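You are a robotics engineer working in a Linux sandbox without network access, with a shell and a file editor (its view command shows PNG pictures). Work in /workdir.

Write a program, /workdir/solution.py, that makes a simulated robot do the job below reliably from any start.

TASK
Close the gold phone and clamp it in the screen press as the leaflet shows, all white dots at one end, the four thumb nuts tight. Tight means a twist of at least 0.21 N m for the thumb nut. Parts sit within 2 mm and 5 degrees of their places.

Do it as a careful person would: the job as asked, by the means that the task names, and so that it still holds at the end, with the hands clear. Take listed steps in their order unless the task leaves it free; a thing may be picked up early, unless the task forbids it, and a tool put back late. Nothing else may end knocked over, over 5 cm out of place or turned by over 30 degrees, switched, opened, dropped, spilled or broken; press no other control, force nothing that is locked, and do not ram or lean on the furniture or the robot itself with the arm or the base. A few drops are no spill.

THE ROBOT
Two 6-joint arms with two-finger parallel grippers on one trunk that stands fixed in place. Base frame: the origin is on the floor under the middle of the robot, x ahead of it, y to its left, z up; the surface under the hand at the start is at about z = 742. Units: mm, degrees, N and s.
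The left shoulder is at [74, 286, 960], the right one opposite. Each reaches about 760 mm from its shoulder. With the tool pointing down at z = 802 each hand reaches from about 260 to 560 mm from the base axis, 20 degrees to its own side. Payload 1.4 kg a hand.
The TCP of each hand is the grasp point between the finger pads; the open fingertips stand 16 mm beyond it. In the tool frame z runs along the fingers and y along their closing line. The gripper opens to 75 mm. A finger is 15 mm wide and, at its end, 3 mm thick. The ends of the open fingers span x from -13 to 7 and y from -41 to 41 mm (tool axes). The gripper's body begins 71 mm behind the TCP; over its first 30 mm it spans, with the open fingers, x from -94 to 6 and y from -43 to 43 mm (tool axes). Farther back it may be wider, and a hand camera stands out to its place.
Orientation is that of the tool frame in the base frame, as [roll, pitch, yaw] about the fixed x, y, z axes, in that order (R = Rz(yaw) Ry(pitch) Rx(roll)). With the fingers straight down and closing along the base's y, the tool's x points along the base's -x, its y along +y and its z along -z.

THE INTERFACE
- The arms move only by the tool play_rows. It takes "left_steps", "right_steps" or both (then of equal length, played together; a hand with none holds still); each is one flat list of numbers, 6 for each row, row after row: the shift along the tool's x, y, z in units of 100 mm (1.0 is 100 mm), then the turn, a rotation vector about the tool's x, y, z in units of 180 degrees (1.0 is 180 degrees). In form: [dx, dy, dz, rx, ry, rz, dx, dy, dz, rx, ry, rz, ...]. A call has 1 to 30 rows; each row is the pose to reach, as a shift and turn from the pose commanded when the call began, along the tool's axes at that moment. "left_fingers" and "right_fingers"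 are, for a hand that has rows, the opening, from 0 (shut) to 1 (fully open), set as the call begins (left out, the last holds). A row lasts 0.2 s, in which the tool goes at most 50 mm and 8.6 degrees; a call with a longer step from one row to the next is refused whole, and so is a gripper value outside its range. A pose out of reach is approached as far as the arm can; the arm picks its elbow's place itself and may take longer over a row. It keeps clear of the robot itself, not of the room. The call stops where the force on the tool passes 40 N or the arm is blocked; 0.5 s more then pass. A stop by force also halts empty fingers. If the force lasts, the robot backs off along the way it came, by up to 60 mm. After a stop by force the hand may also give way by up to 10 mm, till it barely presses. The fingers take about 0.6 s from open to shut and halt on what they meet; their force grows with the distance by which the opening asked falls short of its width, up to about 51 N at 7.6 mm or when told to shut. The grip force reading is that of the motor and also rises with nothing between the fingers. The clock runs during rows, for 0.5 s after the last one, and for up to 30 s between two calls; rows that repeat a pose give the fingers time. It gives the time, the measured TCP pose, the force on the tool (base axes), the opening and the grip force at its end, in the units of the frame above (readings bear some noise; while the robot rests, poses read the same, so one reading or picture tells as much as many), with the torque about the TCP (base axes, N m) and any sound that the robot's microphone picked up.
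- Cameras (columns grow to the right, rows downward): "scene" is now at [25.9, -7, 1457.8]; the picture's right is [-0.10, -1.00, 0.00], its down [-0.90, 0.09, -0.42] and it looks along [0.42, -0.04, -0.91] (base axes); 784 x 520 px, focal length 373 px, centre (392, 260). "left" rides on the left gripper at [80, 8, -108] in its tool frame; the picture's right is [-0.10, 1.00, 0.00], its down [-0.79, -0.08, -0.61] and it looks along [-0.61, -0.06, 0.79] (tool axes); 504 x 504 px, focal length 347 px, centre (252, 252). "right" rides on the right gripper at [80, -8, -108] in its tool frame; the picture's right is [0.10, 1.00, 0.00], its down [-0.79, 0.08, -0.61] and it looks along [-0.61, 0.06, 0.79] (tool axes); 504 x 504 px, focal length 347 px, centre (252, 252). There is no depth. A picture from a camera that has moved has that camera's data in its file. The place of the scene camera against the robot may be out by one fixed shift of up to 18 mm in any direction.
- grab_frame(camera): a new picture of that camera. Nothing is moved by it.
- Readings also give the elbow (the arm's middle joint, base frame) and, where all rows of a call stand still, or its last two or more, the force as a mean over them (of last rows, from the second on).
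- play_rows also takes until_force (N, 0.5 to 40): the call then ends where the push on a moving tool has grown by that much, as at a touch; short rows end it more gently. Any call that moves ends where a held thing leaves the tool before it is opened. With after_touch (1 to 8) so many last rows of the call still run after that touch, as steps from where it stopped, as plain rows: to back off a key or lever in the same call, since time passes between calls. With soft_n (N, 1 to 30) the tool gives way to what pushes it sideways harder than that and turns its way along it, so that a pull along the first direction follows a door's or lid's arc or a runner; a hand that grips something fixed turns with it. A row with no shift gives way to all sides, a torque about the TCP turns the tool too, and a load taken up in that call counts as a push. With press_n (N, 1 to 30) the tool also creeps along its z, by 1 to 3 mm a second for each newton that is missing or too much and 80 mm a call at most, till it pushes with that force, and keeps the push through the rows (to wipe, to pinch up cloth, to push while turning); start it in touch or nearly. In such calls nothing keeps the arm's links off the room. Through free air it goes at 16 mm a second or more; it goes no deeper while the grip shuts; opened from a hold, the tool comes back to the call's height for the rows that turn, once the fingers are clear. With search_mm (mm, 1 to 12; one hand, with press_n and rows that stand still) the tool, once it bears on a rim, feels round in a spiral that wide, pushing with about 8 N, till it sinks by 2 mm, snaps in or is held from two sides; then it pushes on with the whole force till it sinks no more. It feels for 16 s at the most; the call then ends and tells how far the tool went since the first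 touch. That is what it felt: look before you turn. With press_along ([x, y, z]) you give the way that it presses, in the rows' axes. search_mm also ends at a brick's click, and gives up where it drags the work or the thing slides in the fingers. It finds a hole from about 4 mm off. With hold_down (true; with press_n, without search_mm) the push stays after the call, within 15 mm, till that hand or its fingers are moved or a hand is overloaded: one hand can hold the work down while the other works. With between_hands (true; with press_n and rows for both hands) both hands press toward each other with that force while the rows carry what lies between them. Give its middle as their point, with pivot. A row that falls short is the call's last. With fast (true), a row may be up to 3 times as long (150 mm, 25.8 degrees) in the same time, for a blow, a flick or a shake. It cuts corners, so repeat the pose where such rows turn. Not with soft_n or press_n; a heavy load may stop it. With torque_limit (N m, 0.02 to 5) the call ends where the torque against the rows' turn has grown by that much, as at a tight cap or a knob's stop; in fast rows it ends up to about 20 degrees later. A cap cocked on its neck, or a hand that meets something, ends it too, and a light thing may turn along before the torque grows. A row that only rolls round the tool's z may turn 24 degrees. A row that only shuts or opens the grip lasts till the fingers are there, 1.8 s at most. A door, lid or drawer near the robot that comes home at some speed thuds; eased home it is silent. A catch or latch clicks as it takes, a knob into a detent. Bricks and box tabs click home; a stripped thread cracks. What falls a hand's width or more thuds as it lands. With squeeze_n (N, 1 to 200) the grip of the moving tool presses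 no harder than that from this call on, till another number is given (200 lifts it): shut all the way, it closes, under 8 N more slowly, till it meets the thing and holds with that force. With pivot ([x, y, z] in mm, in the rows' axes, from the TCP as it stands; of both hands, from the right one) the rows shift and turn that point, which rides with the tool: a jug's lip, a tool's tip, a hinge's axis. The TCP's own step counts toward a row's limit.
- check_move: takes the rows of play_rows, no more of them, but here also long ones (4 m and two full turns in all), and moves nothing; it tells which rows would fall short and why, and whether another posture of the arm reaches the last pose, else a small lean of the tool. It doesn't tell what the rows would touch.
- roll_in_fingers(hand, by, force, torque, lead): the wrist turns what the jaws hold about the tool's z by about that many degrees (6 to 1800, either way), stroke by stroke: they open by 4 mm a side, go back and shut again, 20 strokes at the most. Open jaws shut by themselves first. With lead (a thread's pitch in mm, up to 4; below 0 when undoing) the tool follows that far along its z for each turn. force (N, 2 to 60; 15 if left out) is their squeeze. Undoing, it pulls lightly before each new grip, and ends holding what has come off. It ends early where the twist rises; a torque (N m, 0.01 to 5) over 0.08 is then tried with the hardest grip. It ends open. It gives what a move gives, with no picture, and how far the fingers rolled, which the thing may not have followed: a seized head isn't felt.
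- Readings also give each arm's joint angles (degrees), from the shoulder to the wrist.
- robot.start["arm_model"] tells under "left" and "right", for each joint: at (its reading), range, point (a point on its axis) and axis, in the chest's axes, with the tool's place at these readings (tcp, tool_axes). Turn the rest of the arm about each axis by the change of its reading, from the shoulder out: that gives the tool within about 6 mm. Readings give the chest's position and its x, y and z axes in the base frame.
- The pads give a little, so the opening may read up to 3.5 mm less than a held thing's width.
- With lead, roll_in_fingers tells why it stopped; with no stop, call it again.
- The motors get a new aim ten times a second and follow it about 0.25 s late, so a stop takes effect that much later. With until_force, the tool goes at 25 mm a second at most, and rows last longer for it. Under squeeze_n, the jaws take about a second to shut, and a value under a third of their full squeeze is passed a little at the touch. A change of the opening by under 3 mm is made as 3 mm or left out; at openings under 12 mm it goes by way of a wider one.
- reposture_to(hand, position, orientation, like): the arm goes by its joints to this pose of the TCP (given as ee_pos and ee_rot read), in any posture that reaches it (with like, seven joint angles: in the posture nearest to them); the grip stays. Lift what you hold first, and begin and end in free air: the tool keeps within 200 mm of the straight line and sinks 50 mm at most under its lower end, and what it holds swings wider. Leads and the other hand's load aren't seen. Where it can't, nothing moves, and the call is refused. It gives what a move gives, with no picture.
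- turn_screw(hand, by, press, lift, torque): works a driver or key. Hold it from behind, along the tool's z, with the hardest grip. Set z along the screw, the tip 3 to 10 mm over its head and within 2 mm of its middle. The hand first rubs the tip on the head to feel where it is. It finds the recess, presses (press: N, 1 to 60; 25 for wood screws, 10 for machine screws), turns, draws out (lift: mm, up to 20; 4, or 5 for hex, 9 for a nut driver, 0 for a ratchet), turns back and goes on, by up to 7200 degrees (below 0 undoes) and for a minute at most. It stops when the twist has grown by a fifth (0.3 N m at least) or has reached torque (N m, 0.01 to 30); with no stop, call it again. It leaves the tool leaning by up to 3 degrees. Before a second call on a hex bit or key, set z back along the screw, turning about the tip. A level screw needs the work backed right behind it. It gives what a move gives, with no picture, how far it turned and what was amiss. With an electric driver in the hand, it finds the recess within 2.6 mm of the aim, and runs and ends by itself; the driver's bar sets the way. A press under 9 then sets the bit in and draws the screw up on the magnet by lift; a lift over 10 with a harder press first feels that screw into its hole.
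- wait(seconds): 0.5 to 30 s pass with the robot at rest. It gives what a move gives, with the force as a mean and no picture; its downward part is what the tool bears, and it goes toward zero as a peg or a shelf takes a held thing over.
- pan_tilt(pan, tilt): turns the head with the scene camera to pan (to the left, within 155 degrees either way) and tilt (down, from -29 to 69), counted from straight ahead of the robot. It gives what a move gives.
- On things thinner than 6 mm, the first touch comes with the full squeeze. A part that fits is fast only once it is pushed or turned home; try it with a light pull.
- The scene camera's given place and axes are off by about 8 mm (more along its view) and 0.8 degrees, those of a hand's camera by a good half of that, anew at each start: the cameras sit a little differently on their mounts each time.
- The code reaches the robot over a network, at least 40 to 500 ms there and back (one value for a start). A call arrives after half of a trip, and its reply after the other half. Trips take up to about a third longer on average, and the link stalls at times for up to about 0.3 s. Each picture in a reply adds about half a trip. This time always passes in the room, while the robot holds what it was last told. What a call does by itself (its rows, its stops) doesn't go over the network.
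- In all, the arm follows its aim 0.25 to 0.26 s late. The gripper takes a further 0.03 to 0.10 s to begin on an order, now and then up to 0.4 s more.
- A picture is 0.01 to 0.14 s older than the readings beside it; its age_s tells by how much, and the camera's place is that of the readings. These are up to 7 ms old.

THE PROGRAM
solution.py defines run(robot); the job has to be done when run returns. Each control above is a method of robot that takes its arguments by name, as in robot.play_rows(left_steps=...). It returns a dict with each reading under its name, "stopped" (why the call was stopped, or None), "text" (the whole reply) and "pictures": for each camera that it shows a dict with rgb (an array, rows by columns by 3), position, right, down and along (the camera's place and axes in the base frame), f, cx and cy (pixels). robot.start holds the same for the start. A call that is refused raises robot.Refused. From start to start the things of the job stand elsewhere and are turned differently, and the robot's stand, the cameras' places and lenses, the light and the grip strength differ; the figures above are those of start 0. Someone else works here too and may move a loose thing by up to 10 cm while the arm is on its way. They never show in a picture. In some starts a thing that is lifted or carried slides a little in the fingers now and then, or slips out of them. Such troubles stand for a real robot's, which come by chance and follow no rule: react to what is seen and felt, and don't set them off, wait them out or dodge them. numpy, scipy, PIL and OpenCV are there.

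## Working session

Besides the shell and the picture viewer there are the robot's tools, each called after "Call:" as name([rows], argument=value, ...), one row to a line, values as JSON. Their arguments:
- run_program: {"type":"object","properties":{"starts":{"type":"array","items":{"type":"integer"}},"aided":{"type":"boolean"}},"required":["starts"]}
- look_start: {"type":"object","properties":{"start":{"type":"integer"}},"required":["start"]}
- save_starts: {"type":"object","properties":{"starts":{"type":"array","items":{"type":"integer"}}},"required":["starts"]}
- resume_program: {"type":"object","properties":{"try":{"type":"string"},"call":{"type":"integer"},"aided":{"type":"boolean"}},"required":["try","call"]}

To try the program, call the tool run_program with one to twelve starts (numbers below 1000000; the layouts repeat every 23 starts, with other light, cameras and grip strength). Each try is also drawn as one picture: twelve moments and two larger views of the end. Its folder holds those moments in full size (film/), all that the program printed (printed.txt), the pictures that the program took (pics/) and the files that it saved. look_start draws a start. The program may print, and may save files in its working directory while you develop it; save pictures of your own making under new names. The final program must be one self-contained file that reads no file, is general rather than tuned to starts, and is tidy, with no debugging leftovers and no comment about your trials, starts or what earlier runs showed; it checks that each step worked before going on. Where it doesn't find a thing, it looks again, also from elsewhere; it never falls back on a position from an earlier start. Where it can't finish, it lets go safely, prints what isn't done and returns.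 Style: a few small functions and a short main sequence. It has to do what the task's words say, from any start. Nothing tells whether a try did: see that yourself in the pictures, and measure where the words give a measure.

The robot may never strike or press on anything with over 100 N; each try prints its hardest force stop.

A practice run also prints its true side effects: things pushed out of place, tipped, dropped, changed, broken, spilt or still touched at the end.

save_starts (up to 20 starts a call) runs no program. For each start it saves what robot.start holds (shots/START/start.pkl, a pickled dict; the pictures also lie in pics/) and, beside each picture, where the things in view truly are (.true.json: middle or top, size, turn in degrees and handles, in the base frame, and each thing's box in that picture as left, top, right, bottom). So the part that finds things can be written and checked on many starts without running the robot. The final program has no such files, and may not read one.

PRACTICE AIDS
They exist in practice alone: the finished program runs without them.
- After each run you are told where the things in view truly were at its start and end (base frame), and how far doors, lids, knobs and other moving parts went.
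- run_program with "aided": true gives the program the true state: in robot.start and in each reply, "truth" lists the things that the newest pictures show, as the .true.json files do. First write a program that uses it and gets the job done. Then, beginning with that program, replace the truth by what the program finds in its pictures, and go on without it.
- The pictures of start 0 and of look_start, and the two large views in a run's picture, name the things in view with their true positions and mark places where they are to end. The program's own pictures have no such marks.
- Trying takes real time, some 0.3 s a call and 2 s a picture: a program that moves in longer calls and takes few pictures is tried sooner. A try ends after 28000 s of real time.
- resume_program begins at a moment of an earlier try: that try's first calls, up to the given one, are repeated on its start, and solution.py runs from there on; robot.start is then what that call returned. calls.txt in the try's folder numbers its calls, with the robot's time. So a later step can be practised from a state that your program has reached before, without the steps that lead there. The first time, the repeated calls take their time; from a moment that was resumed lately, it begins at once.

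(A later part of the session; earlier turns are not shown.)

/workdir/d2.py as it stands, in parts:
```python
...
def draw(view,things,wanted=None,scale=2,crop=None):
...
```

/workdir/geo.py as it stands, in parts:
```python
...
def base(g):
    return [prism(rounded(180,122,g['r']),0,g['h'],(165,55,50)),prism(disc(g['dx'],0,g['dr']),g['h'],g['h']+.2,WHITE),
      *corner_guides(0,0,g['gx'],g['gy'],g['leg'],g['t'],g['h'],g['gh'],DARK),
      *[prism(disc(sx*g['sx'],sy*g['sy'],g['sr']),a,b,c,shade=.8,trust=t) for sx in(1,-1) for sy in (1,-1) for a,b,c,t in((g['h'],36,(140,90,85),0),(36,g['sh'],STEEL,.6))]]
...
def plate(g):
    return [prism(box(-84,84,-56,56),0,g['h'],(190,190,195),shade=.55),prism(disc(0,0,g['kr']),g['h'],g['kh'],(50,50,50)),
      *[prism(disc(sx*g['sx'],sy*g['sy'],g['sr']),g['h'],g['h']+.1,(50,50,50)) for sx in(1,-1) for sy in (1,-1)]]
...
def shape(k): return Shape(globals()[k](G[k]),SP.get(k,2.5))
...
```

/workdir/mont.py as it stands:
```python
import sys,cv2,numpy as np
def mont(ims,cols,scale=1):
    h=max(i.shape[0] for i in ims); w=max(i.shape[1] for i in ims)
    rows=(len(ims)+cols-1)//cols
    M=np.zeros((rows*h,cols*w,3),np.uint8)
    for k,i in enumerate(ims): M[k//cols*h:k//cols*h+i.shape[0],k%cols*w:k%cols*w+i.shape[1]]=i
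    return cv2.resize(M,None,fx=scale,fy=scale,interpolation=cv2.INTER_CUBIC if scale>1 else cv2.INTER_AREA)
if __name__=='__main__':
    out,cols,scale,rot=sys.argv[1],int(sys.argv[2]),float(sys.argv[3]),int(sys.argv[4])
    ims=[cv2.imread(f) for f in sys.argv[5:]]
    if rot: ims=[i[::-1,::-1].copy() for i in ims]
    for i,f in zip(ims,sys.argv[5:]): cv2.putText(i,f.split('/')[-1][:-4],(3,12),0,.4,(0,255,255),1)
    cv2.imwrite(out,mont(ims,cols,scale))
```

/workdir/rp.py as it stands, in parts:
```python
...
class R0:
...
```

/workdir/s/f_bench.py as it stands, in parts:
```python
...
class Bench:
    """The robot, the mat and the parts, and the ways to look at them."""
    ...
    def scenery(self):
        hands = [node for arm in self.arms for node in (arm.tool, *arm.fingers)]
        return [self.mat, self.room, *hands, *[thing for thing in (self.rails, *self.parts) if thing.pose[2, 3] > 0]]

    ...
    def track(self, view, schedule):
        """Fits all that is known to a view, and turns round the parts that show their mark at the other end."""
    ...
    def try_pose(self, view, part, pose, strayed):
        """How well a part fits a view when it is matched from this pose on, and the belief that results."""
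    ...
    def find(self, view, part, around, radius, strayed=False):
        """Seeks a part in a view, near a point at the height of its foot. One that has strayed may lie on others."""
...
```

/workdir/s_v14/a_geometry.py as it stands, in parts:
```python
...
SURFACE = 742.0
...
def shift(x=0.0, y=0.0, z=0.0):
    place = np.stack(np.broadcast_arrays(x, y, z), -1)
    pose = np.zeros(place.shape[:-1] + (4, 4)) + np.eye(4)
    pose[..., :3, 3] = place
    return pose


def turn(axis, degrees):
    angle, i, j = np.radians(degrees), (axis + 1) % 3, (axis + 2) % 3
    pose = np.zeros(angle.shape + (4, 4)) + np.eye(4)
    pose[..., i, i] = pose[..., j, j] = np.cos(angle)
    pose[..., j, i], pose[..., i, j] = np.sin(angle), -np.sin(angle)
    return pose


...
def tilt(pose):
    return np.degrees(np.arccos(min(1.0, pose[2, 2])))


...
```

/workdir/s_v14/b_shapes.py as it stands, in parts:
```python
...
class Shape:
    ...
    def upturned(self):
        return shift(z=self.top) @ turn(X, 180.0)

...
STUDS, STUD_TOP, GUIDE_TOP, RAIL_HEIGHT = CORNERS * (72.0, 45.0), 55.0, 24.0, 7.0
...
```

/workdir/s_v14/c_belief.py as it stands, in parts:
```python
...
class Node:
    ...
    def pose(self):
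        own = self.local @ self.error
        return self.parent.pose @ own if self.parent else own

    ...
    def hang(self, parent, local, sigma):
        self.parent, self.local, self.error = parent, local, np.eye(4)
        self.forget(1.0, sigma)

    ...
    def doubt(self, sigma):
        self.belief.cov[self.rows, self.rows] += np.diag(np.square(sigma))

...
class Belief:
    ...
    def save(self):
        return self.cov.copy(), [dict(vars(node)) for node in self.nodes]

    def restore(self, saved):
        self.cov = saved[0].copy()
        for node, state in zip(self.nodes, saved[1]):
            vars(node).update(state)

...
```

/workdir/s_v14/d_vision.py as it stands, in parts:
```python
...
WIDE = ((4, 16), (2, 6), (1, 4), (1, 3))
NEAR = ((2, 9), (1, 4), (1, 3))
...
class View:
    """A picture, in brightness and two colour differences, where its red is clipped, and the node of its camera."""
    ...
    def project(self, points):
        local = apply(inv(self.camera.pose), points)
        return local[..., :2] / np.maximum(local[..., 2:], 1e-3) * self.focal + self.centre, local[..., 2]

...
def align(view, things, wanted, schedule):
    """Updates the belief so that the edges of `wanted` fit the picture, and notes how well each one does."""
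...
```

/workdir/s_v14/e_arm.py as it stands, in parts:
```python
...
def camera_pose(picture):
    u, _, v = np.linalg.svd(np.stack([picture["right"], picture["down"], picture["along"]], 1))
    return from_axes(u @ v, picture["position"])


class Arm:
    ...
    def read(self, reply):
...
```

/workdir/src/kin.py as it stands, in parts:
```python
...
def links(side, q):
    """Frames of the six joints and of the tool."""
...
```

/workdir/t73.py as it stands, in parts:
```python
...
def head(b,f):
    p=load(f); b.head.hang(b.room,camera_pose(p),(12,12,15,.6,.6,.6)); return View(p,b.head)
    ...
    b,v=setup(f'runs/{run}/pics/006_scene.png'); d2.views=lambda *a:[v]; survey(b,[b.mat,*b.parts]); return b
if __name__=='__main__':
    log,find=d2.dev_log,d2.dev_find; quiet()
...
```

View /workdir/pics/n.png

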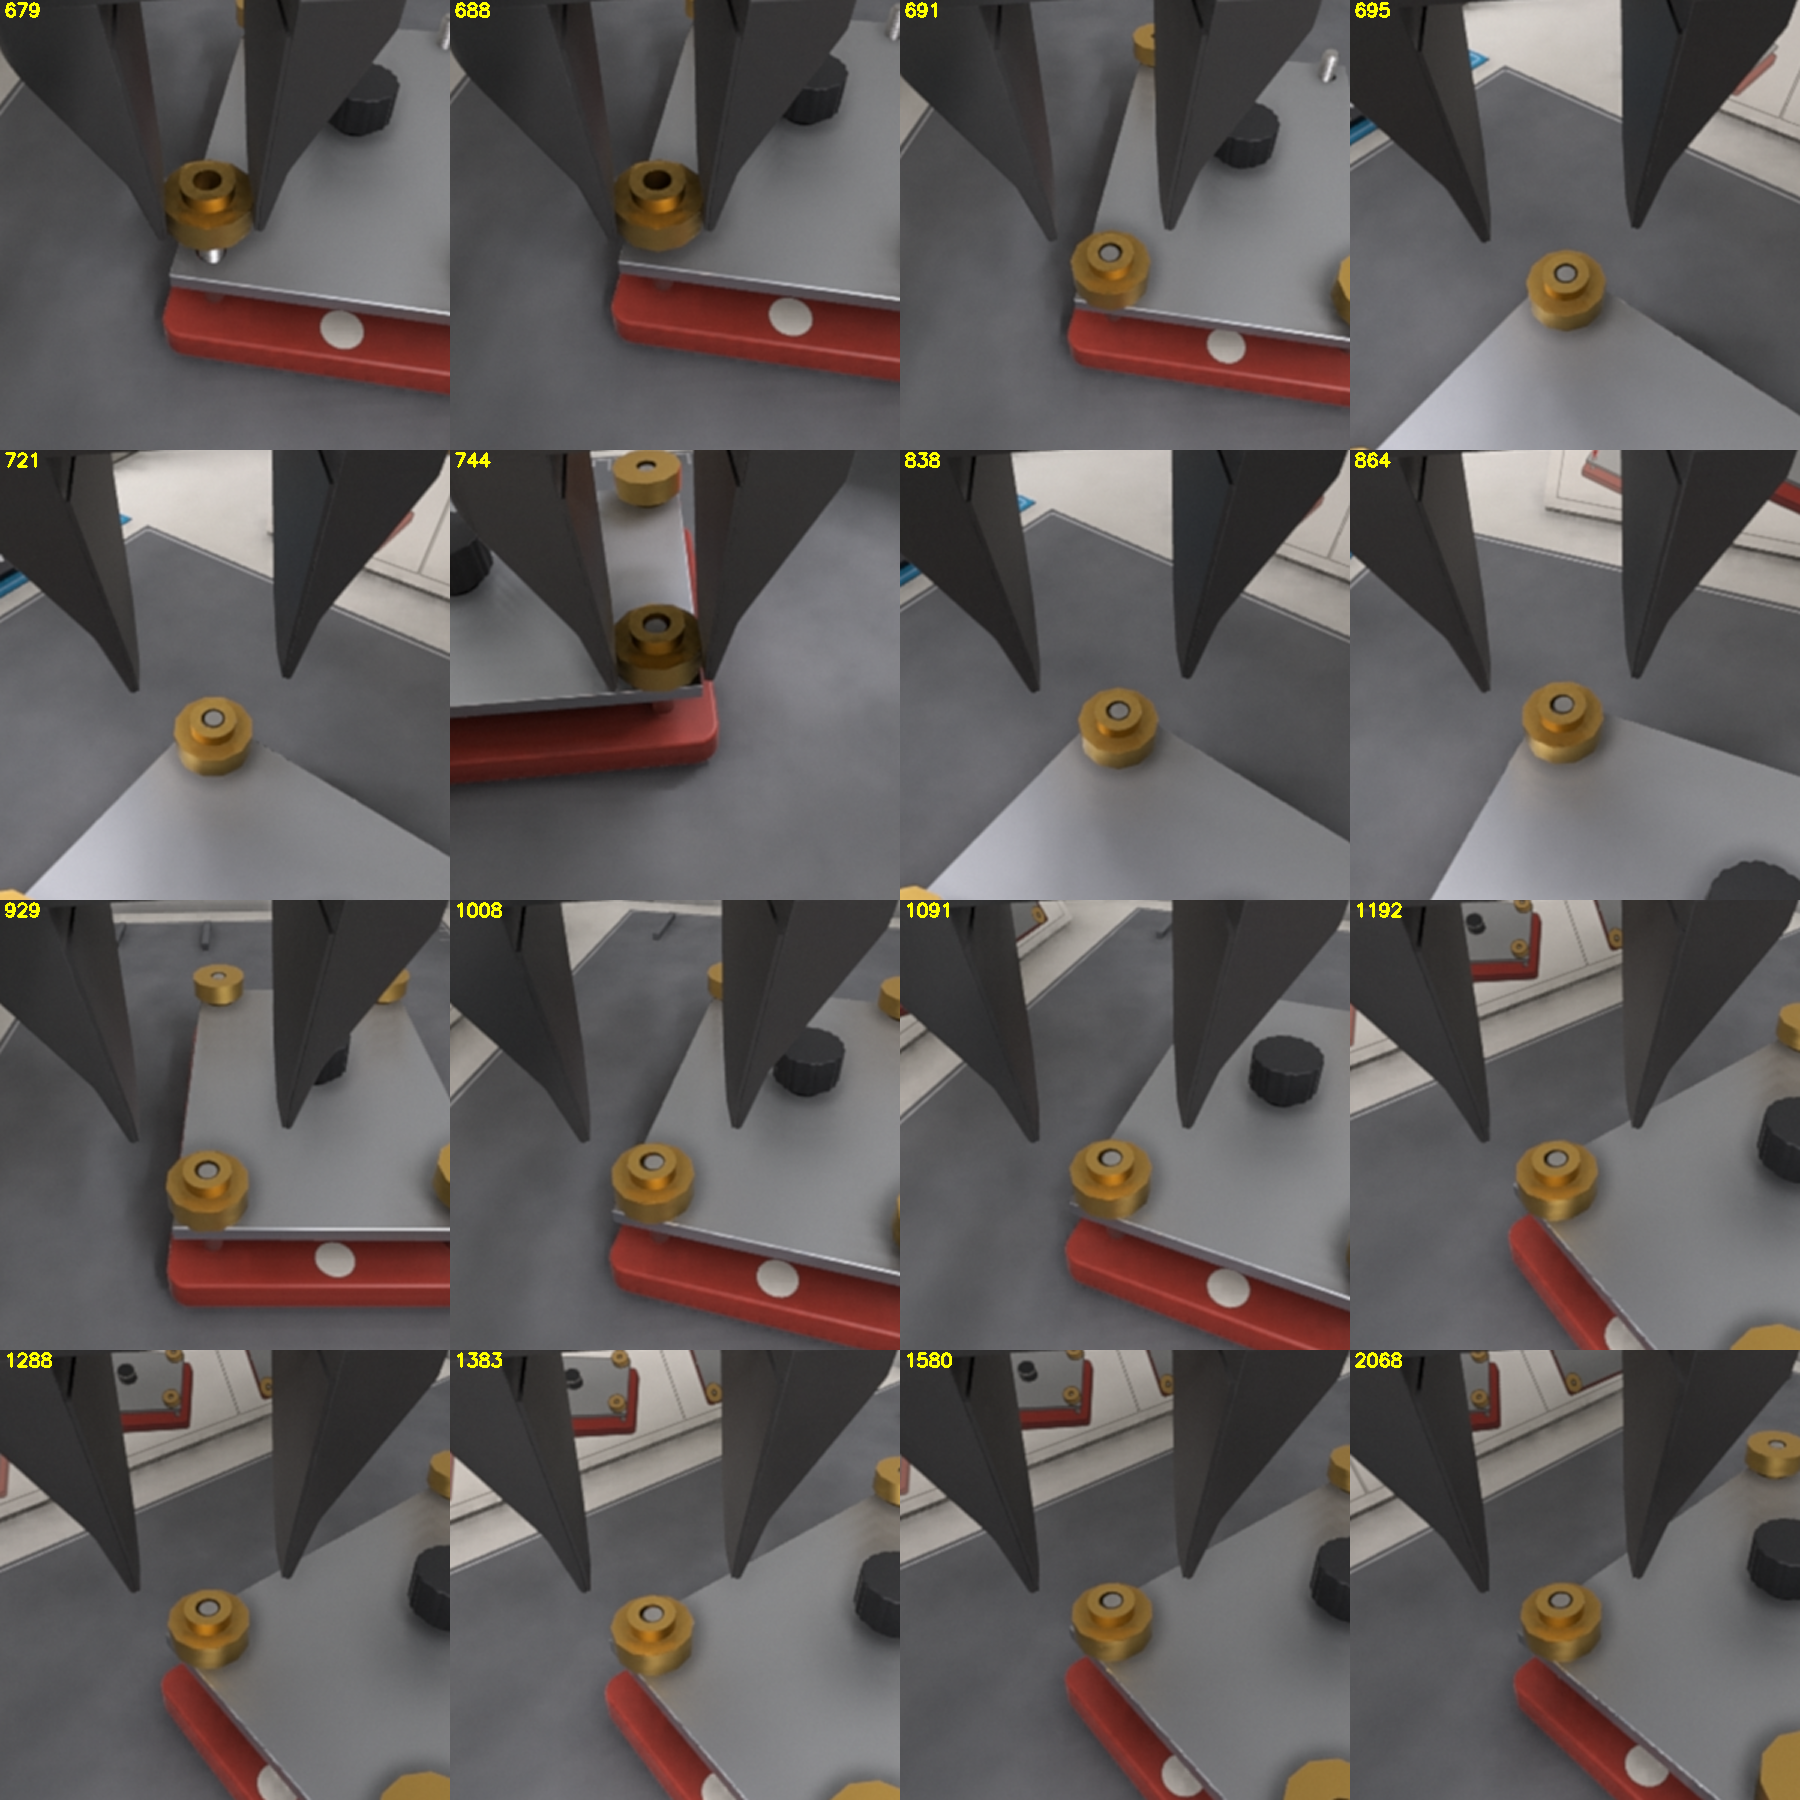

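```bash
cd /workdir; python3 - <<'EOF'
import glob,cv2,os
from mont import mont
ims=[]
F=sorted(glob.glob('runs/068_start191/pics/*.png'),key=lambda f:int(os.path.basename(f).split('_')[0]))
for f in F:
    n=int(os.path.basename(f).split('_')[0])
    if 505<=n<=690:
        im=cv2.imread(f)
        im=im[::-1,::-1].copy() if 'scene' not in f else im[:,130:650].copy()
        im=cv2.resize(im,(315,315),interpolation=cv2.INTER_AREA); cv2.putText(im,os.path.basename(f)[:-4],(4,16),0,.6,(0,255,255),2); ims.append(im)
cv2.imwrite('pics/n.png',mont(ims,6)); print(len(ims))
EOF
cat s/i_parts.py
```

```text
33


# ---------------------------------------------------------------- moving parts

SQUEEZE = {"plate": 35.0, "nut": 20.0}
WEIGHT = {"plate": 2.5}
HELD = (0.7, 0.7, 0.2, 0.5, 0.5, 1.5)
SLIDING = (0.3, 0.3, 0.15, 0.4, 0.4, 0.5)
NUDGED = (0.4, 0.4, 0.0, 0.0, 0.0, 0.3)
LET_GO = (0.7, 0.7, 0.5, 1, 1, 1)


class Seat(NamedTuple):
    """A part's place on its parent, the height of the guides there, and how far beside and above it may be let go."""
    offset: tuple
    guides: float
    play: float
    gap: float = 0.0


def hold_of(arm, part):
    return inv(part.pose) @ arm.tool.pose


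def is_holding(arm, part):
    return -5 < arm.opening - width_in(part, hold_of(arm, part)) < 2


def misfit(part, place):
    """How far each corner of a part is from its place."""
    corners = part.shape.grid(2, 2, 0) * (part.kind != "nut")
    dev_log("  misfit", part.kind, to_twist(inv(place.pose) @ part.pose), part.match)  #DEV
    return apply(inv(place.pose) @ part.pose, corners) - corners


def sight(bench, arm, part, from_afar):
    """Looks at a part, and from afar seeks it near by if it fits poorly. It must not have moved much."""
    expected = part.pose
    part.doubt((3, 3, 0, 0, 0, 3))
    view = bench.look(arm, part)
    if from_afar and part.match < SURE_MATCH and part.parent is bench.room:
        bench.find(view, part, expected[:3, 3], 130, strayed=True)
    if part.kind == "nut" and part.seen > 3 * WELL_SEEN:
        bench.check_side(view, part)
    change = to_twist(inv(expected) @ part.pose)
    missed = part.match < GOOD_MATCH - 0.1 and (from_afar or part.seen > WELL_SEEN)
    if missed or norm(change[:3]) > 15 or norm(change[3:]) > 12:
        raise Trouble(f"the {part.kind} is not where it was")


def approach(bench, arm, part, hold, opening):
    """Brings the fingers, opened so far, from above to a pose on a part."""
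    def check(from_afar):
        sight(bench, arm, part, from_afar)
        if np.isinf(strain(arm, obstacles(bench, arm, part), part.pose @ hold[None], opening - 4)).all():
            raise Trouble(f"the {part.kind} has to be taken another way")

    park(bench, arm.other)
    arm.grip(max(opening, 40))
    travel(bench, arm, vantage(bench, arm, part, hold))
    check(from_afar=True)
    if opening < 40:
        arm.grip(opening)
    travel(bench, arm, raised(arm, part.pose @ hold, LIFT))
    check(from_afar=False)
    arm.steer(shift(z=2) @ part.pose @ hold, 1.3, 2.5, tries=6)
    arm.steer(shift(z=-0.7) @ part.pose @ hold, 3, 0.9, tries=5)
    dev_log("  pick miss", arm.miss(part.pose @ hold))  #DEV


def pick(bench, arm, part, hold):
    hemmed_in = part.parent is not bench.room or in_phone(bench, part)
    approach(bench, arm, part, hold, width_in(part, hold) + (6 if hemmed_in else 14))
    arm.grip(0, SQUEEZE.get(part.kind, 17.0))
    dev_log("  grip", part.kind, width_in(part, hold), arm.opening)  #DEV
    if not is_holding(arm, part):
        raise Trouble(f"the {part.kind} was not gripped")
    off = to_twist(inv(arm.tool.pose) @ part.pose @ hold)
    part.hang(arm.tool, from_twist(off * (1, 0, 1, 1, 1, part.kind in ROUND_WIDTH)) @ inv(hold), HELD)
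    arm.hold, arm.weight = hold, WEIGHT.get(part.kind, 0.3)
    bench.look(arm, part)
    dev_log("  held", to_twist(inv(hold) @ hold_of(arm, part)), part.match)  #DEV
    withdraw(arm)


def push(bench, part, arm, start, move):
    """Pushes a part with the shut fingertips and finds it again. A folded arm is stiff, so it only skims the mat."""
    approach(bench, arm, part, start, 3)
    before, height = part.pose, np.interp(arm.joints[2], (60, 100), (-4, 2.5))
    bench.vain_pushes.append(apply(before @ start, (0, 0, 16)))
    arm.follow(arm.solve(shift(*np.outer(move, (0, 0.4, 0.7, 1, 0.9))) @ shift(z=height) @ before @ start), pace=5)
    withdraw(arm)
    survey(bench, [part], strayed=True)
    if norm((part.pose - before)[:3, 3]) > 4:
        bench.vain_pushes.pop()
    dev_mark(bench, "pushed")  #DEV


def check_press(bench):
    if bench.base.seen > WELL_SEEN and bench.base.match < 0.3:
        raise Trouble("the press is not where it was")


def watch(bench, arm, part):
    """Looks at the part in the hand, which may have slid, and at what it may have nudged."""
    if not is_holding(arm, part):
        raise Trouble(f"the {part.kind} has slipped out")
    part.doubt(SLIDING)
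    for other in bench.parts:
        other.doubt(NUDGED if other is not part else EXACT)
    bench.look(arm, part)


def lower(bench, arm, part, seat):
    """Lowers a held part past its guides until it is seen to be seated. If it sticks, tries nearer and farther too."""
    def over(height):
        outward = np.cross(arm.tool.pose[:3, Y], (0, 0, 1))
        return shift(*aside * outward) @ bench.place.pose @ shift(z=height) @ hold_of(arm, part)

    entered, aside = max(seat.guides - 4, seat.guides / 3, seat.gap), 0.0
    travel(bench, arm, raised(arm, over(seat.guides), LIFT), part)
    dev_fault(bench, arm, part)  #DEV
    watch(bench, arm, part)
    for leeway, next_way in ((1.0, 0), (1.1, -1), (1.3, 1), (1.6, 0)):
        check_press(bench)
        if norm(arm.miss(over(0))[3:]) > 30:
            break
        arm.steer(over(seat.guides + 4), 2.5, 2.5)
        watch(bench, arm, part)
        arm.steer(over(seat.guides + 2), 0.6, 1.2, tries=8)
        arm.steer(over(entered), 0.7, 1.5, tries=5)
        stuck = arm.miss(over(entered))[Z] < -2.5
        if not stuck:
            arm.steer(over(seat.gap or -0.8), 2, 1, tries=5)
        watch(bench, arm, part)
        off, aside = misfit(part, bench.place), stuck * next_way * seat.play
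        beside, above = np.abs(off[:, :2]).max(), off[:, Z].mean() - seat.gap
        if beside < leeway * seat.play and above < leeway * (0.8 + 0.06 * seat.guides):
            return
        if part.match < 0.3:
            break
    raise Trouble(f"the {part.kind} does not go down")


def let_go(arm):
    arm.weight = 0.0
    arm.follow([arm.solve(shift(z=8) @ arm.tool.pose)], pace=2.5, **arm.fingers_to(arm.opening + 6))
    withdraw(arm, LIFT - 8)


def put(bench, arm, part, seat):
    """Puts the part in the hand at the place that the bench has in mind."""
    lower(bench, arm, part, seat)
    part.hang(bench.place.parent, inv(bench.place.parent.pose) @ shift(z=-seat.gap) @ part.pose, LET_GO)
    let_go(arm)


def lay_down(bench, arm, part, spot):
    """Lays the part in the hand on a free spot."""
    travel(bench, arm, raised(arm, spot @ arm.hold, LIFT), part)
    watch(bench, arm, part)
    arm.steer(spot @ shift(z=3) @ arm.hold, 5, 2.5, tries=5)
    arm.steer(spot @ arm.hold, 6, 1.2, tries=5)
    watch(bench, arm, part)
    bench.lay(part, part.pose if tilt(part.pose) > TOPPLED else levelled(part.pose, spot[2, 3]))
    let_go(arm)


def turn_up(bench, part):
    """Turns a toppled part towards upright, or brings it to where that can be done. A flat one is left to tip over."""
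    plan = plan_turn(bench, part)
    if not plan:
        return loosen(bench, part, may_clear=False)
    arm, hold, release, spot = plan
    pick(bench, arm, part, hold)
    arm.hold = release
    lay_down(bench, arm, part, spot)
    if part.kind != "nut":
        survey(bench, [part], strayed=True)
    dev_mark(bench, "turned")  #DEV


def free_hand(bench, arm):
    """Empties a hand and lifts it clear. What it holds is set aside; what it has lost is taken to lie under it."""
    arm.rest()
    for part in bench.parts:
        if part.parent is arm.tool and is_holding(arm, part):
            spot = spot_for(bench, arm, part, arm.hold, arm.hold)
            if spot is None:
                raise Trouble(f"there is no room for the {part.kind}")
            withdraw(arm)
            return lay_down(bench, arm, part, spot)
        if part.parent is arm.tool:
            bench.lay(part, resting(part.shape, part.pose, bench.supports(part)))
            part.match = 0.0
    let_go(arm)


def recover(bench, part):
    """Frees the hands, and seeks the part at work and the press if they were not seen where they should be."""
    for arm in bench.arms:
        if not is_parked(arm):
            free_hand(bench, arm)
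    lost = [thing for thing in (bench.base, part)
            if thing.match < GOOD_MATCH and (thing is part or thing.seen > WELL_SEEN)]
    if lost:
        survey(bench, lost, strayed=True)


def persist(bench, part, step, tries):
    """Repeats a step, which is told how often it has been tried, until it gives a result."""
    trouble, bumps = None, 0
    for count in range(tries):
        try:
            if trouble:
                recover(bench, part)
            trouble = None
            if result := step(count):
                return result
        except Trouble as error:
            trouble, bumps = error, bumps + isinstance(error, Bump)
            dev_log("TROUBLE", trouble)  #DEV
            dev_mark(bench, "trouble")  #DEV
            if bumps > 2:
                break
    raise trouble or Trouble(f"the {part.kind} is not in its place")


def loosen(bench, part, may_clear):
    """Makes a part easier to hold: moves what is in the way, or else pushes it."""
    cost, plan = (0, plan_drag(bench, part)) if in_phone(bench, part) else plan_push(bench, part)
    if may_clear and cost > 0 and (other := in_the_way(bench, part, cost)):
        bring(bench, other, bench.room, free_spots(bench, other))
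    elif plan:
        push(bench, part, *plan)
    else:
        raise Trouble(f"the {part.kind} cannot be reached")


def is_seated(bench, arm, part, seat, leeway):
    bench.look(arm, part)
    off = misfit(part, bench.place)
    dev_mark(bench, part.kind)  #DEV
    excess = max(norm(off.mean(0)[:2]) - seat.play - 0.5, np.abs(off).max() - 3.5,
                 off[:, Z].max() - 1.3 - 0.06 * seat.guides)
    return part.match > GOOD_MATCH - 0.3 * leeway and excess < leeway


def bring(bench, part, parent, places, seat=None):
    """Brings a part to one of its places on a parent, by way of free spots where the arms need that."""
    tried, bearable = [], AWKWARD
    dev_flip(bench, part)  #DEV

    def step(count):
        nonlocal bearable
        if tilt(part.pose) > TOPPLED:
            return turn_up(bench, part)
        if part.parent is bench.room and least_effort(bench, part) > bearable:
            bearable += 1
            return loosen(bench, part, may_clear=parent is not bench.room)
        bearable -= 1
        arm, hold, target, place = plan_transfer(bench, part, parent, places, tried)
        tried.append((arm, hold))
        pick(bench, arm, part, hold)
        bearable = AWKWARD
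        if target is bench.room:
            lay_down(bench, arm, part, place)
            return parent is bench.room
        bench.place.hang(parent, place, EXACT)
        put(bench, arm, part, seat)
        return is_seated(bench, arm, part, seat, leeway=0.07 * count)

    persist(bench, part, step, tries=20)


def fit(bench, part, parent, seat):
    """Fits a part into a seat on a parent, with the parent's heading."""
    headings = np.arange(0, 360, max(30, SYMMETRY.get(part.kind, 360)))
    bring(bench, part, parent, shift(*seat.offset) @ turn(Z, headings), seat)


def close_phone(bench, screen, phone):
    """Fits the screen. As it hides the phone, it goes by where the open phone was seen in the press."""
    seat = Seat((0, 0, 6.3), guides=1, play=0.9)
    bring(bench, screen, bench.base, inv(bench.base.pose) @ phone.pose @ shift(*seat.offset)[None], seat)


def cover(bench, pad, screen):
    """Lays a pad on the screen, midway between the screen's middle and that of the press."""
    x, y, _ = apply(inv(bench.base.pose), screen.pose[:3, 3]) / 2
    fit(bench, pad, bench.base, Seat((x, y, 31), guides=0, play=0.8, gap=1.5))
```

View /workdir/pics/n.png

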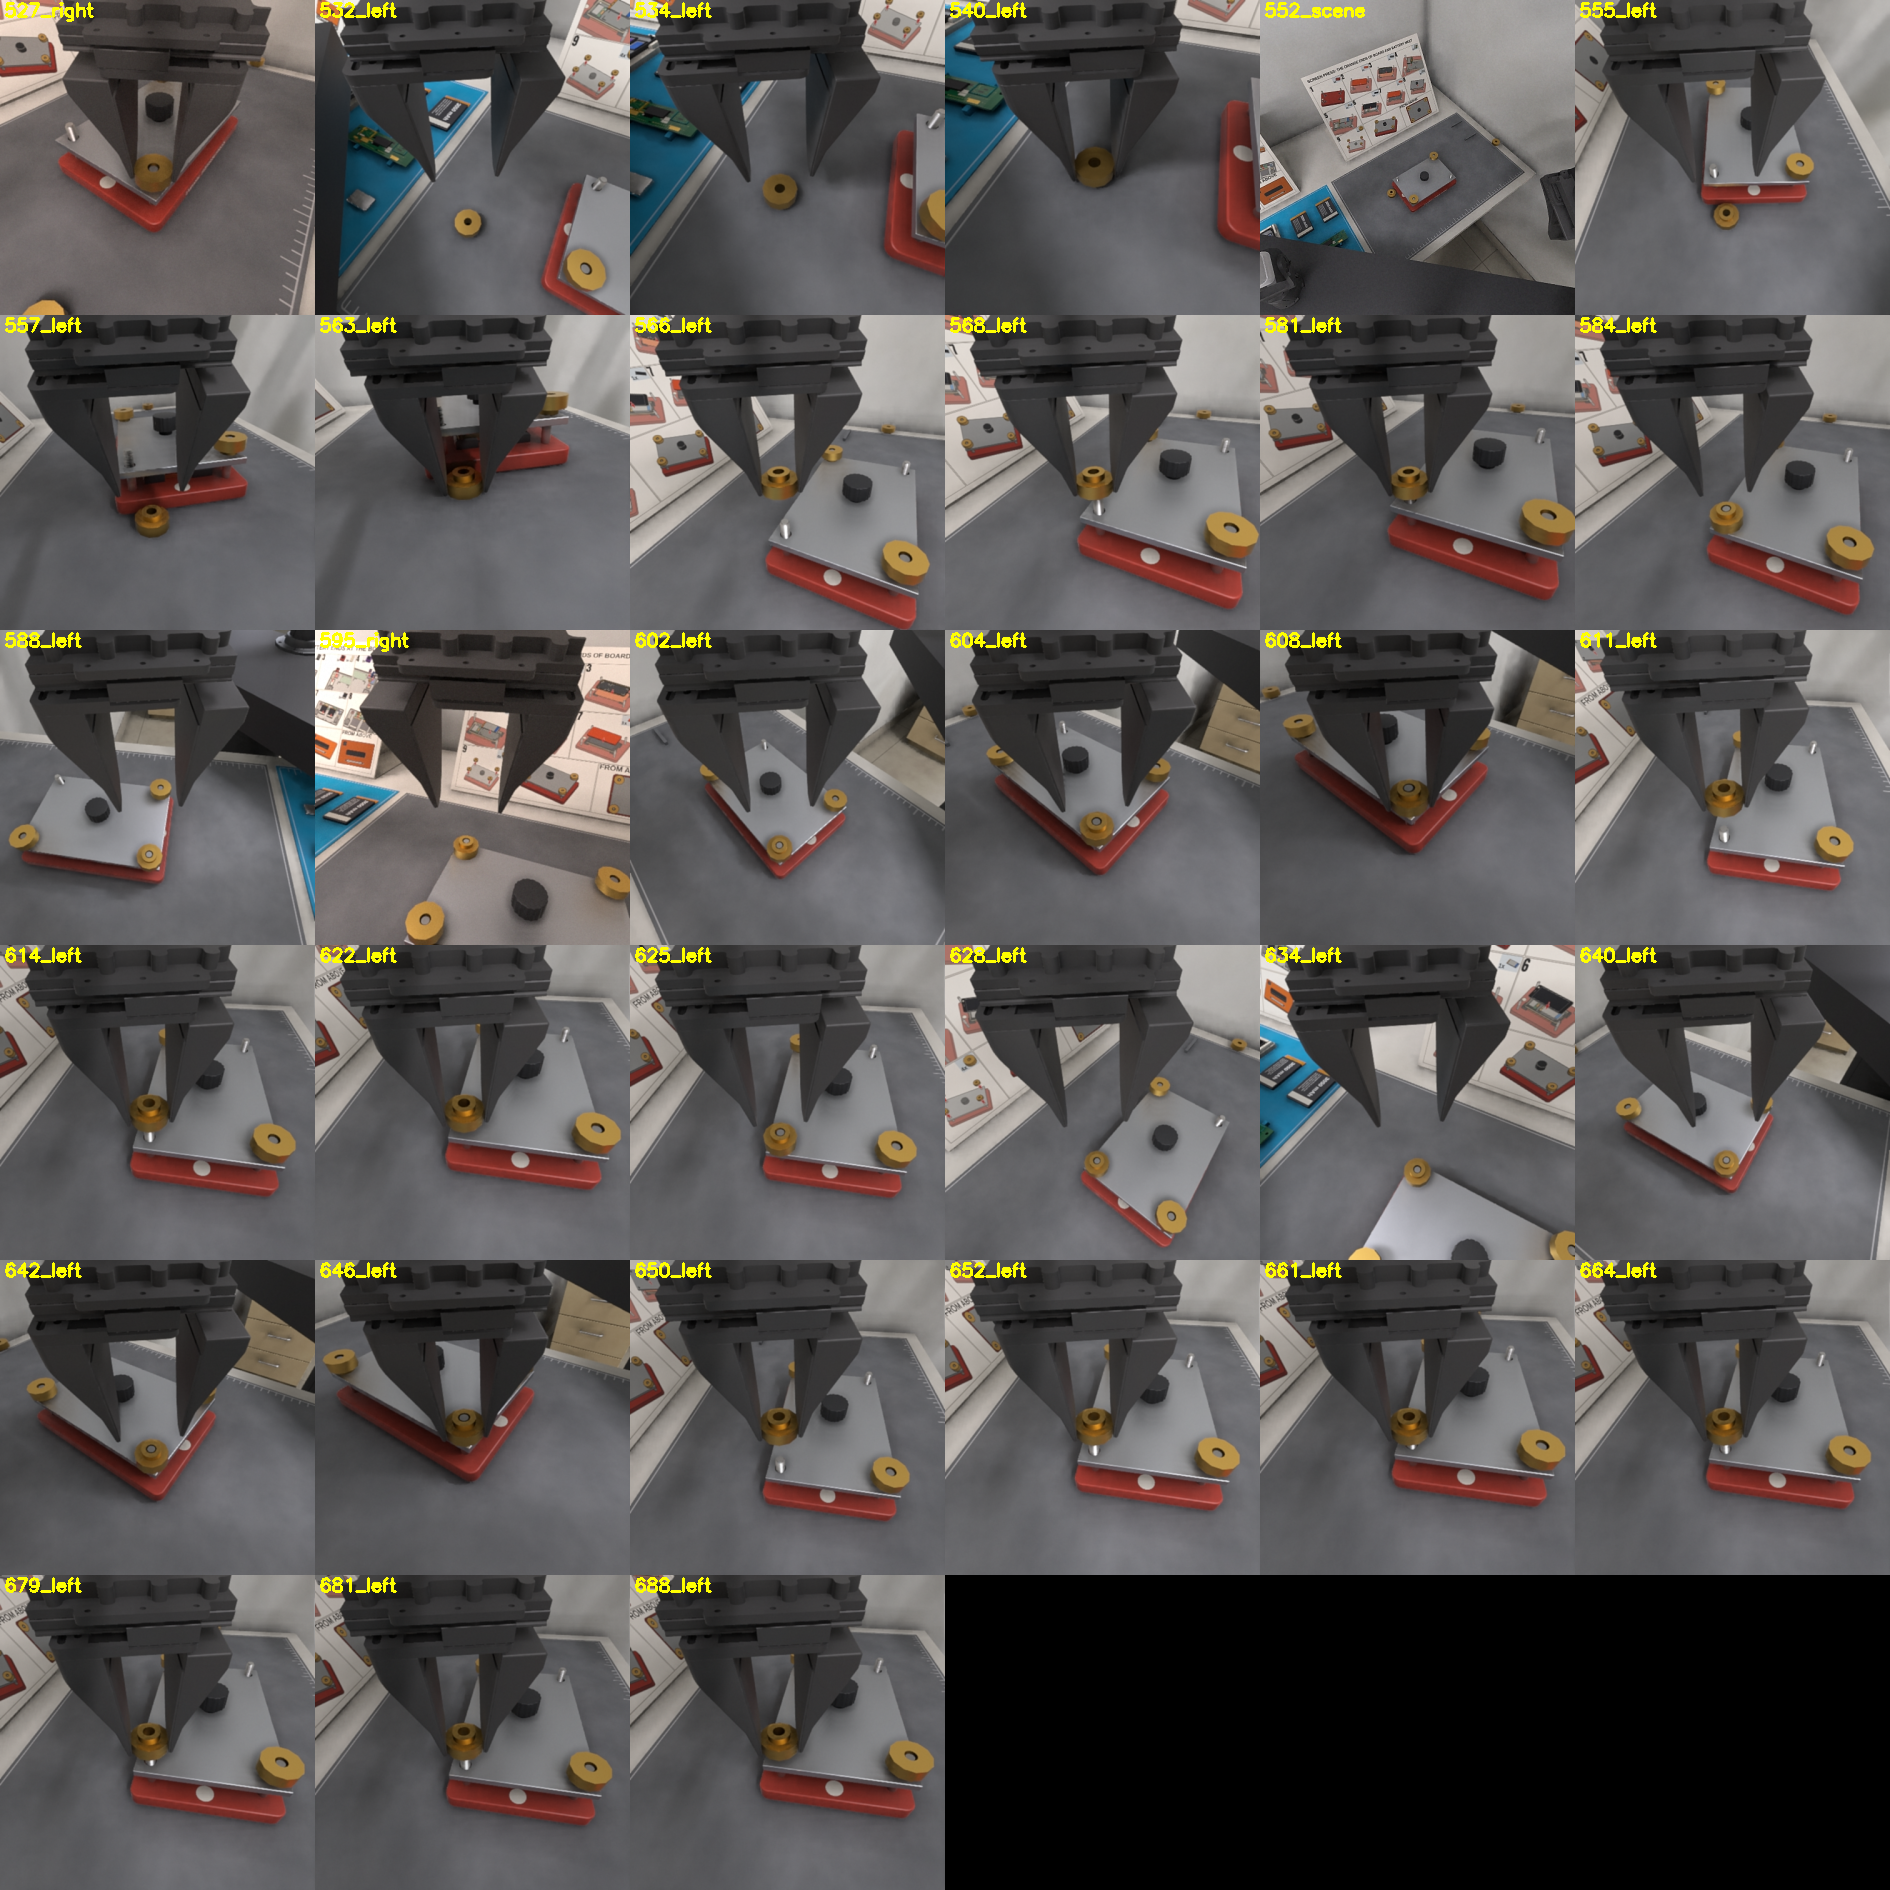

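```bash
cd /workdir && cat > t83.py <<'EOF'
"""side check on the upside-down nut of 068_191"""
from rp import *
import d2
d2.dev_log=d2.dev_find=d2.dev_view=lambda *a:0
def load(n,run='068_start191'):
    f=glob.glob(f'runs/{run}/pics/{n}_*.png')[0]; j=json.load(open(f[:-4]+'.json')); j['rgb']=cv2.imread(f)[:,:,::-1].copy(); return j
def scene():
    b=Bench(R0); base,plate,pad,pad2,screen,phone,battery,*nuts,board=b.parts
    p=load(552); b.head.hang(b.room,camera_pose(p),(12,12,15,.6,.6,.6)); v=View(p,b.head)
    b.find(v,b.mat,(450,100,SURFACE),300)
    b.find(v,base,(425,54,SURFACE),30)
    base.hang(b.room,shift(*base.pose[:2,3],SURFACE)@turn(Z,-45.),(3,3,0,0,0,1)); plate.hang(base,shift(z=36),(.5,.5,.3,.1,.1,.3))
    for n,s in zip(nuts[:2],STUDS[[0,2]]): n.hang(base,shift(*s,42.2),(.1,.1,.3,.1,.1,.1))
    for a in b.arms: a.links[0].local=shift(z=3000)
    b.track(v,NEAR); return b,nuts[2],v
def hand(b,n):
    p=load(n); b.head.hang(b.room,camera_pose(p),(8,8,8,3,3,3)); v=View(p,b.head)
    W=[b.base,b.parts[1],*b.parts[7:9]]
    align(v,b.scenery(),W,((4,22),(4,8),(2,6),(1,4),(1,3))); b.place.hang(b.room,b.head.pose,(.5,.5,.5,.1,.1,.1)); v.camera=b.place
    return v
if __name__=='__main__':
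    b,nut,v=scene(); print(b.base.pose[:3,3],b.base.match)
    print(b.find(v,nut,(360,110,SURFACE),60,True),nut.pose[:3,3],tilt(nut.pose),nut.match)
    s=b.belief.save(); ims=[]
    for n in (555,557,584,588,595,602,604,625,628,634,640,642,691,695,929):
        b.belief.restore(s)
        if n>560: nut.hang(b.room,b.base.pose@shift(*STUDS[1],41),(1,1,1,1,1,1))
        v=hand(b,n); nut.doubt((3,3,0,0,0,3)); s1=b.belief.save()
        align(v,b.scenery(),[nut],NEAR); m0=nut.match; seen=nut.seen
        c=v.project(nut.pose[:3,3])[0]; crop=np.clip((c[0]-50,c[0]+50,c[1]-40,c[1]+60),0,504)
        mf,bf=b.try_pose(v,nut,nut.pose@nut.shape.upturned(),False); mu,bu=b.try_pose(v,nut,nut.pose,False)
        print(n,'base %.2f tracked %.2f seen %.0f | upright %.2f flipped %.2f'%(b.base.match,m0,seen,mu,mf))
        for bb in (bu,bf):
            b.belief.restore(bb); im=cv2.resize(draw(v,b.scenery(),[nut],4,crop)[::-1,::-1].copy(),(300,300)); cv2.putText(im,'%d %.2f'%(n,nut.match),(4,16),0,.6,(0,255,255),2); ims.append(im)
    cv2.imwrite('pics/n.png',mont(ims,6))
EOF
python3 t83.py 2>&1 | tail -20
```

```text
[  0.   0. 742.] 0.0
True [370.45  91.15 742.  ] 0.0001572775270457466 0.9792220225687482
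555 base 0.00 tracked 0.09 seen 77 | upright 0.00 flipped 0.00
Traceback (most recent call last):
  File "/workdir/t83.py", line 34, in <module>
    b.belief.restore(bb); im=cv2.resize(draw(v,b.scenery(),[nut],4,crop)[::-1,::-1].copy(),(300,300)); cv2.putText(im,'%d %.2f'%(n,nut.match),(4,16),0,.6,(0,255,255),2); ims.append(im)
                                        ~~~~^^^^^^^^^^^^^^^^^^^^^^^^^^^^
  File "/workdir/d2.py", line 14, in draw
    if crop: im=im[int(crop[2]*scale):int(crop[3]*scale),int(crop[0]*scale):int(crop[1]*scale)].copy()
       ^^^^
ValueError: The truth value of an array with more than one element is ambiguous. Use a.any() or a.all()
```

View /workdir/pics/n.png

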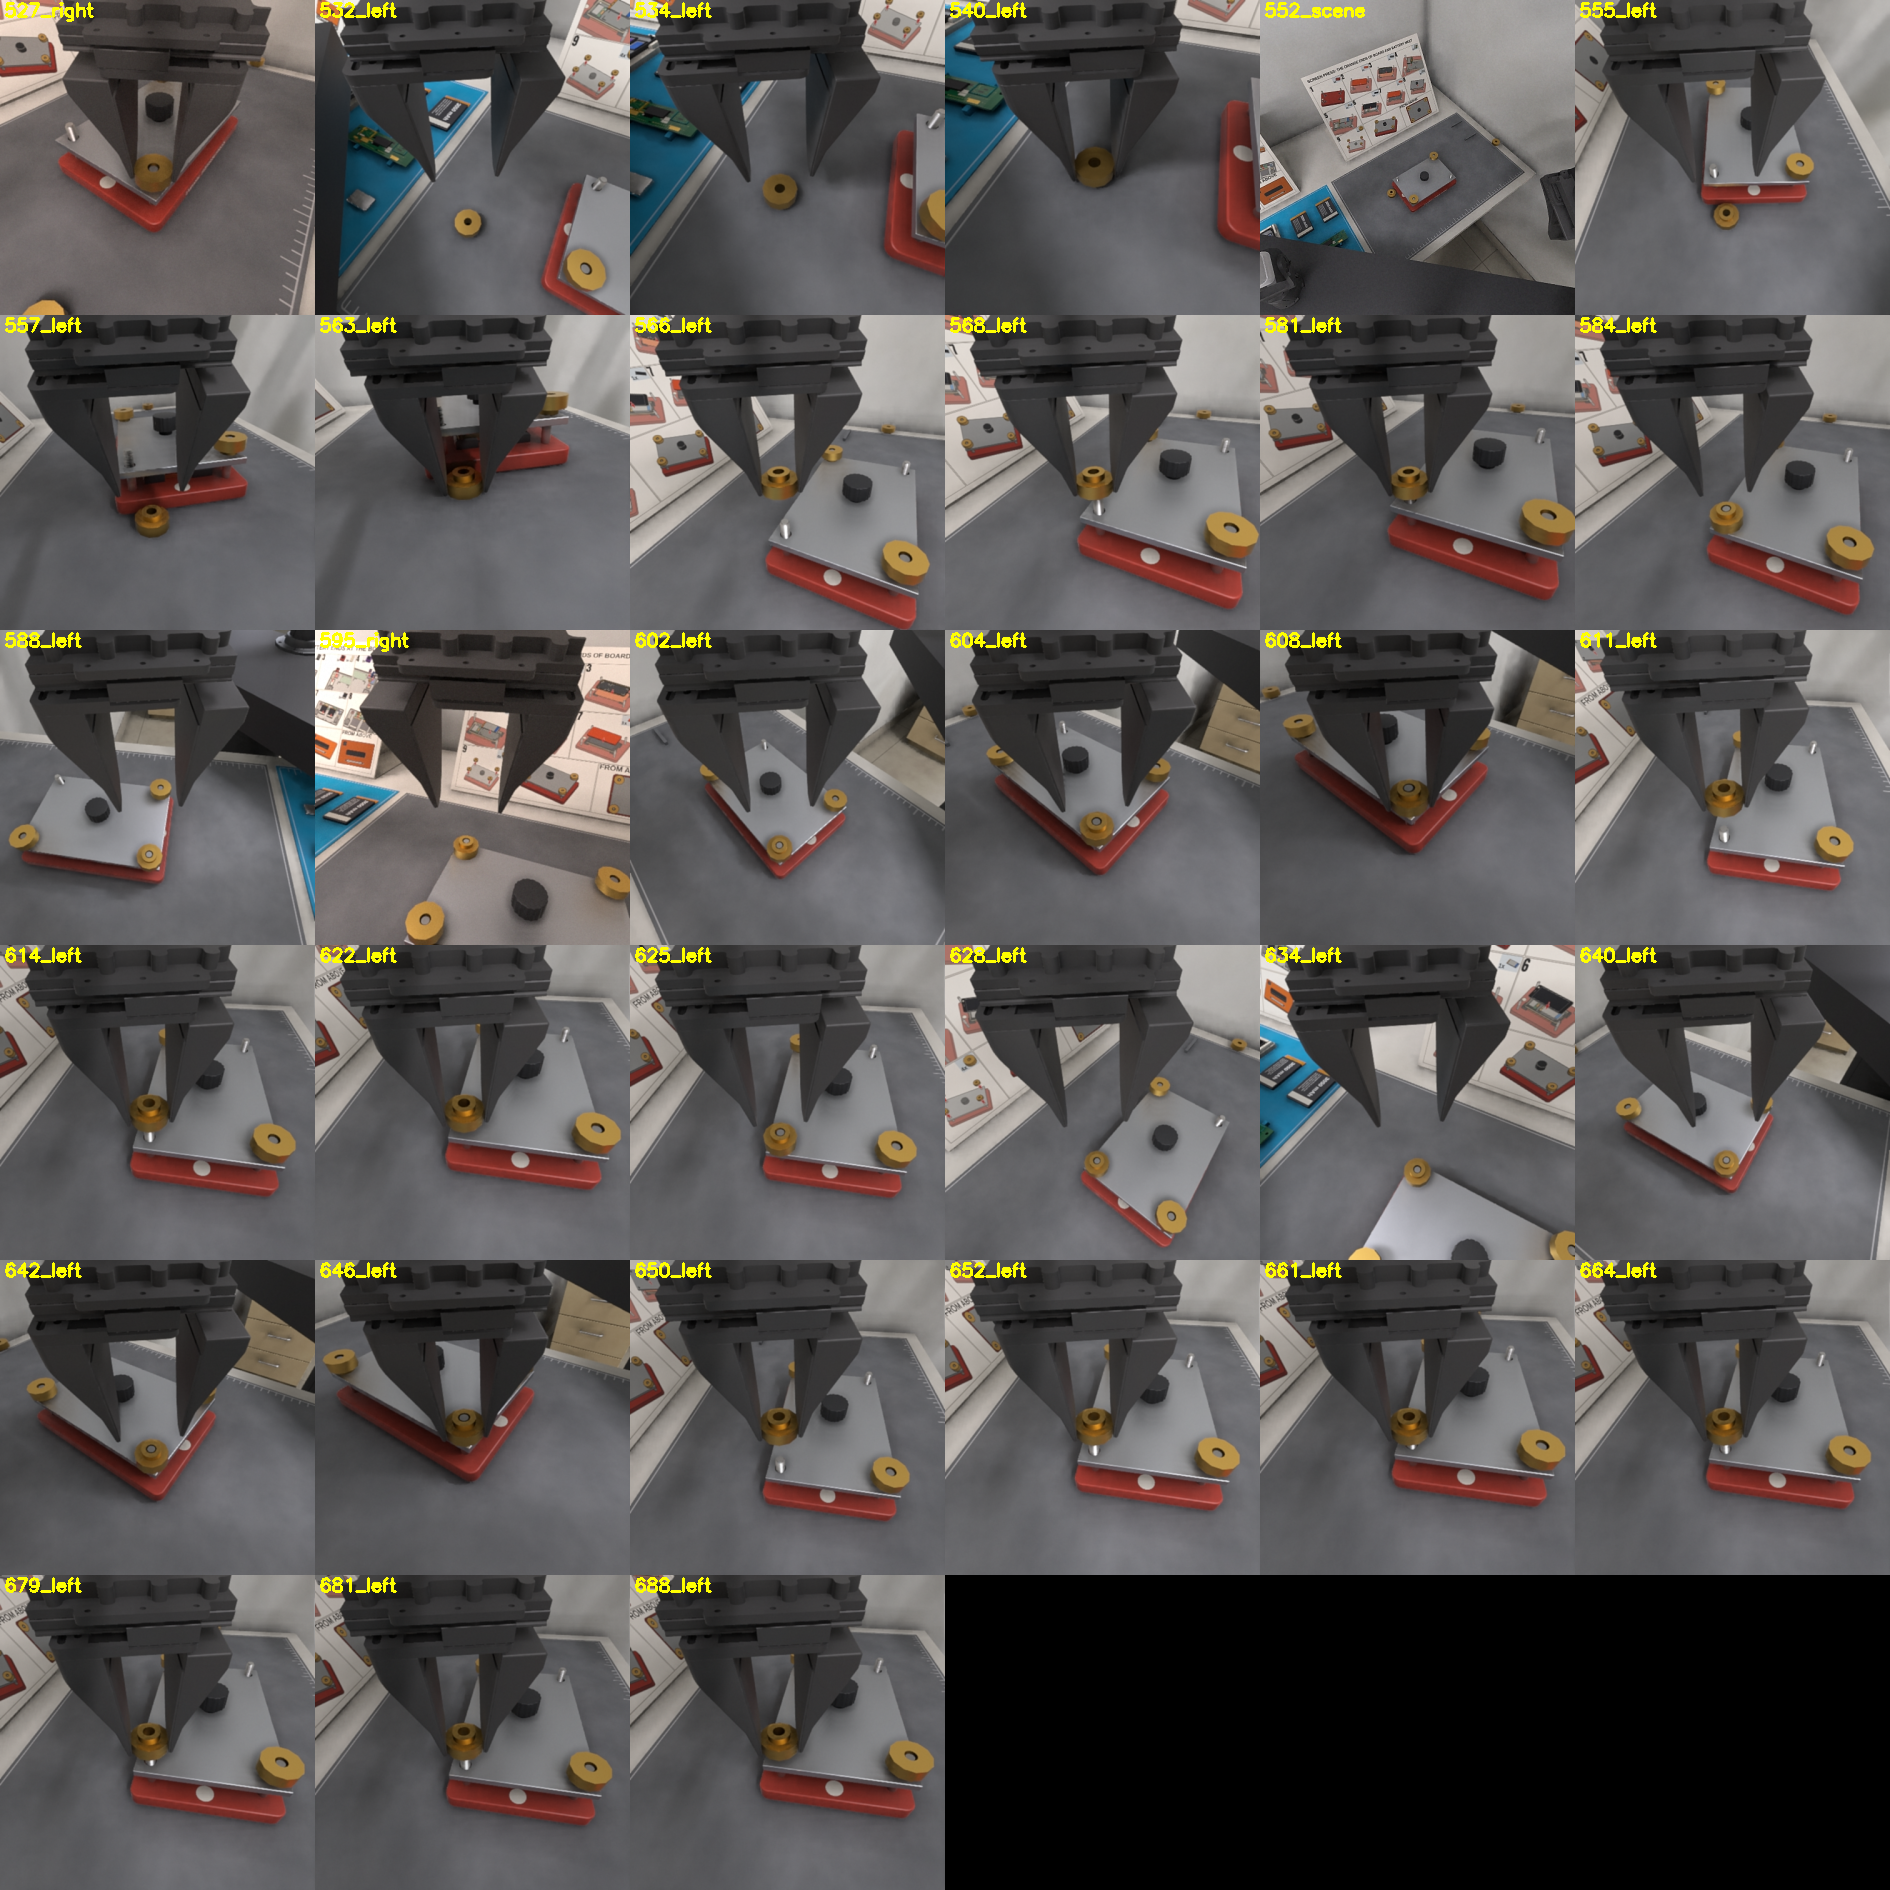

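```bash
cd /workdir && python3 - <<'EOF'
s=open('t83.py').read()
s=s.replace("    b.find(v,base,(425,54,SURFACE),30)\n","").replace("shift(*base.pose[:2,3],SURFACE)@turn(Z,-45.),(3,3,0,0,0,1)","shift(425,54.5,SURFACE)@turn(Z,-45.),(8,8,0,0,0,1)").replace("b.track(v,NEAR)","b.track(v,WIDE)").replace("crop=np.clip((c[0]-50,c[0]+50,c[1]-40,c[1]+60),0,504)","crop=tuple(np.clip((c[0]-50,c[0]+50,c[1]-40,c[1]+60),0,504))")
open('t83.py','w').write(s)
EOF
python3 t83.py 2>&1 | tail -20
```

```text
[432.5   66.37 742.  ] 0.9555190902463506
True [378.13 162.78 742.  ] 8.370465798265692e-05 0.999964430376026
555 base 0.80 tracked 0.93 seen 78 | upright 0.93 flipped 0.93
557 base 0.53 tracked 0.62 seen 75 | upright 0.68 flipped 0.86
584 base 0.77 tracked 0.94 seen 74 | upright 0.94 flipped 0.89
588 base 0.96 tracked 0.88 seen 78 | upright 0.89 flipped 0.94
595 base 0.00 tracked 0.89 seen 74 | upright 0.89 flipped 0.88
602 base 0.89 tracked 0.88 seen 80 | upright 0.89 flipped 0.88
604 base 0.79 tracked 0.83 seen 74 | upright 0.84 flipped 0.80
625 base 0.81 tracked 0.88 seen 75 | upright 0.92 flipped 0.85
628 base 0.91 tracked 0.87 seen 80 | upright 0.90 flipped 0.83
634 base 0.95 tracked 0.87 seen 78 | upright 0.90 flipped 0.88
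640 base 0.87 tracked 0.86 seen 80 | upright 0.89 flipped 0.88
642 base 0.78 tracked 0.78 seen 74 | upright 0.83 flipped 0.77
691 base 0.78 tracked 0.88 seen 74 | upright 0.91 flipped 0.79
695 base 0.00 tracked 0.84 seen 74 | upright 0.91 flipped 0.88
929 base 0.81 tracked 0.86 seen 73 | upright 0.88 flipped 0.83
```

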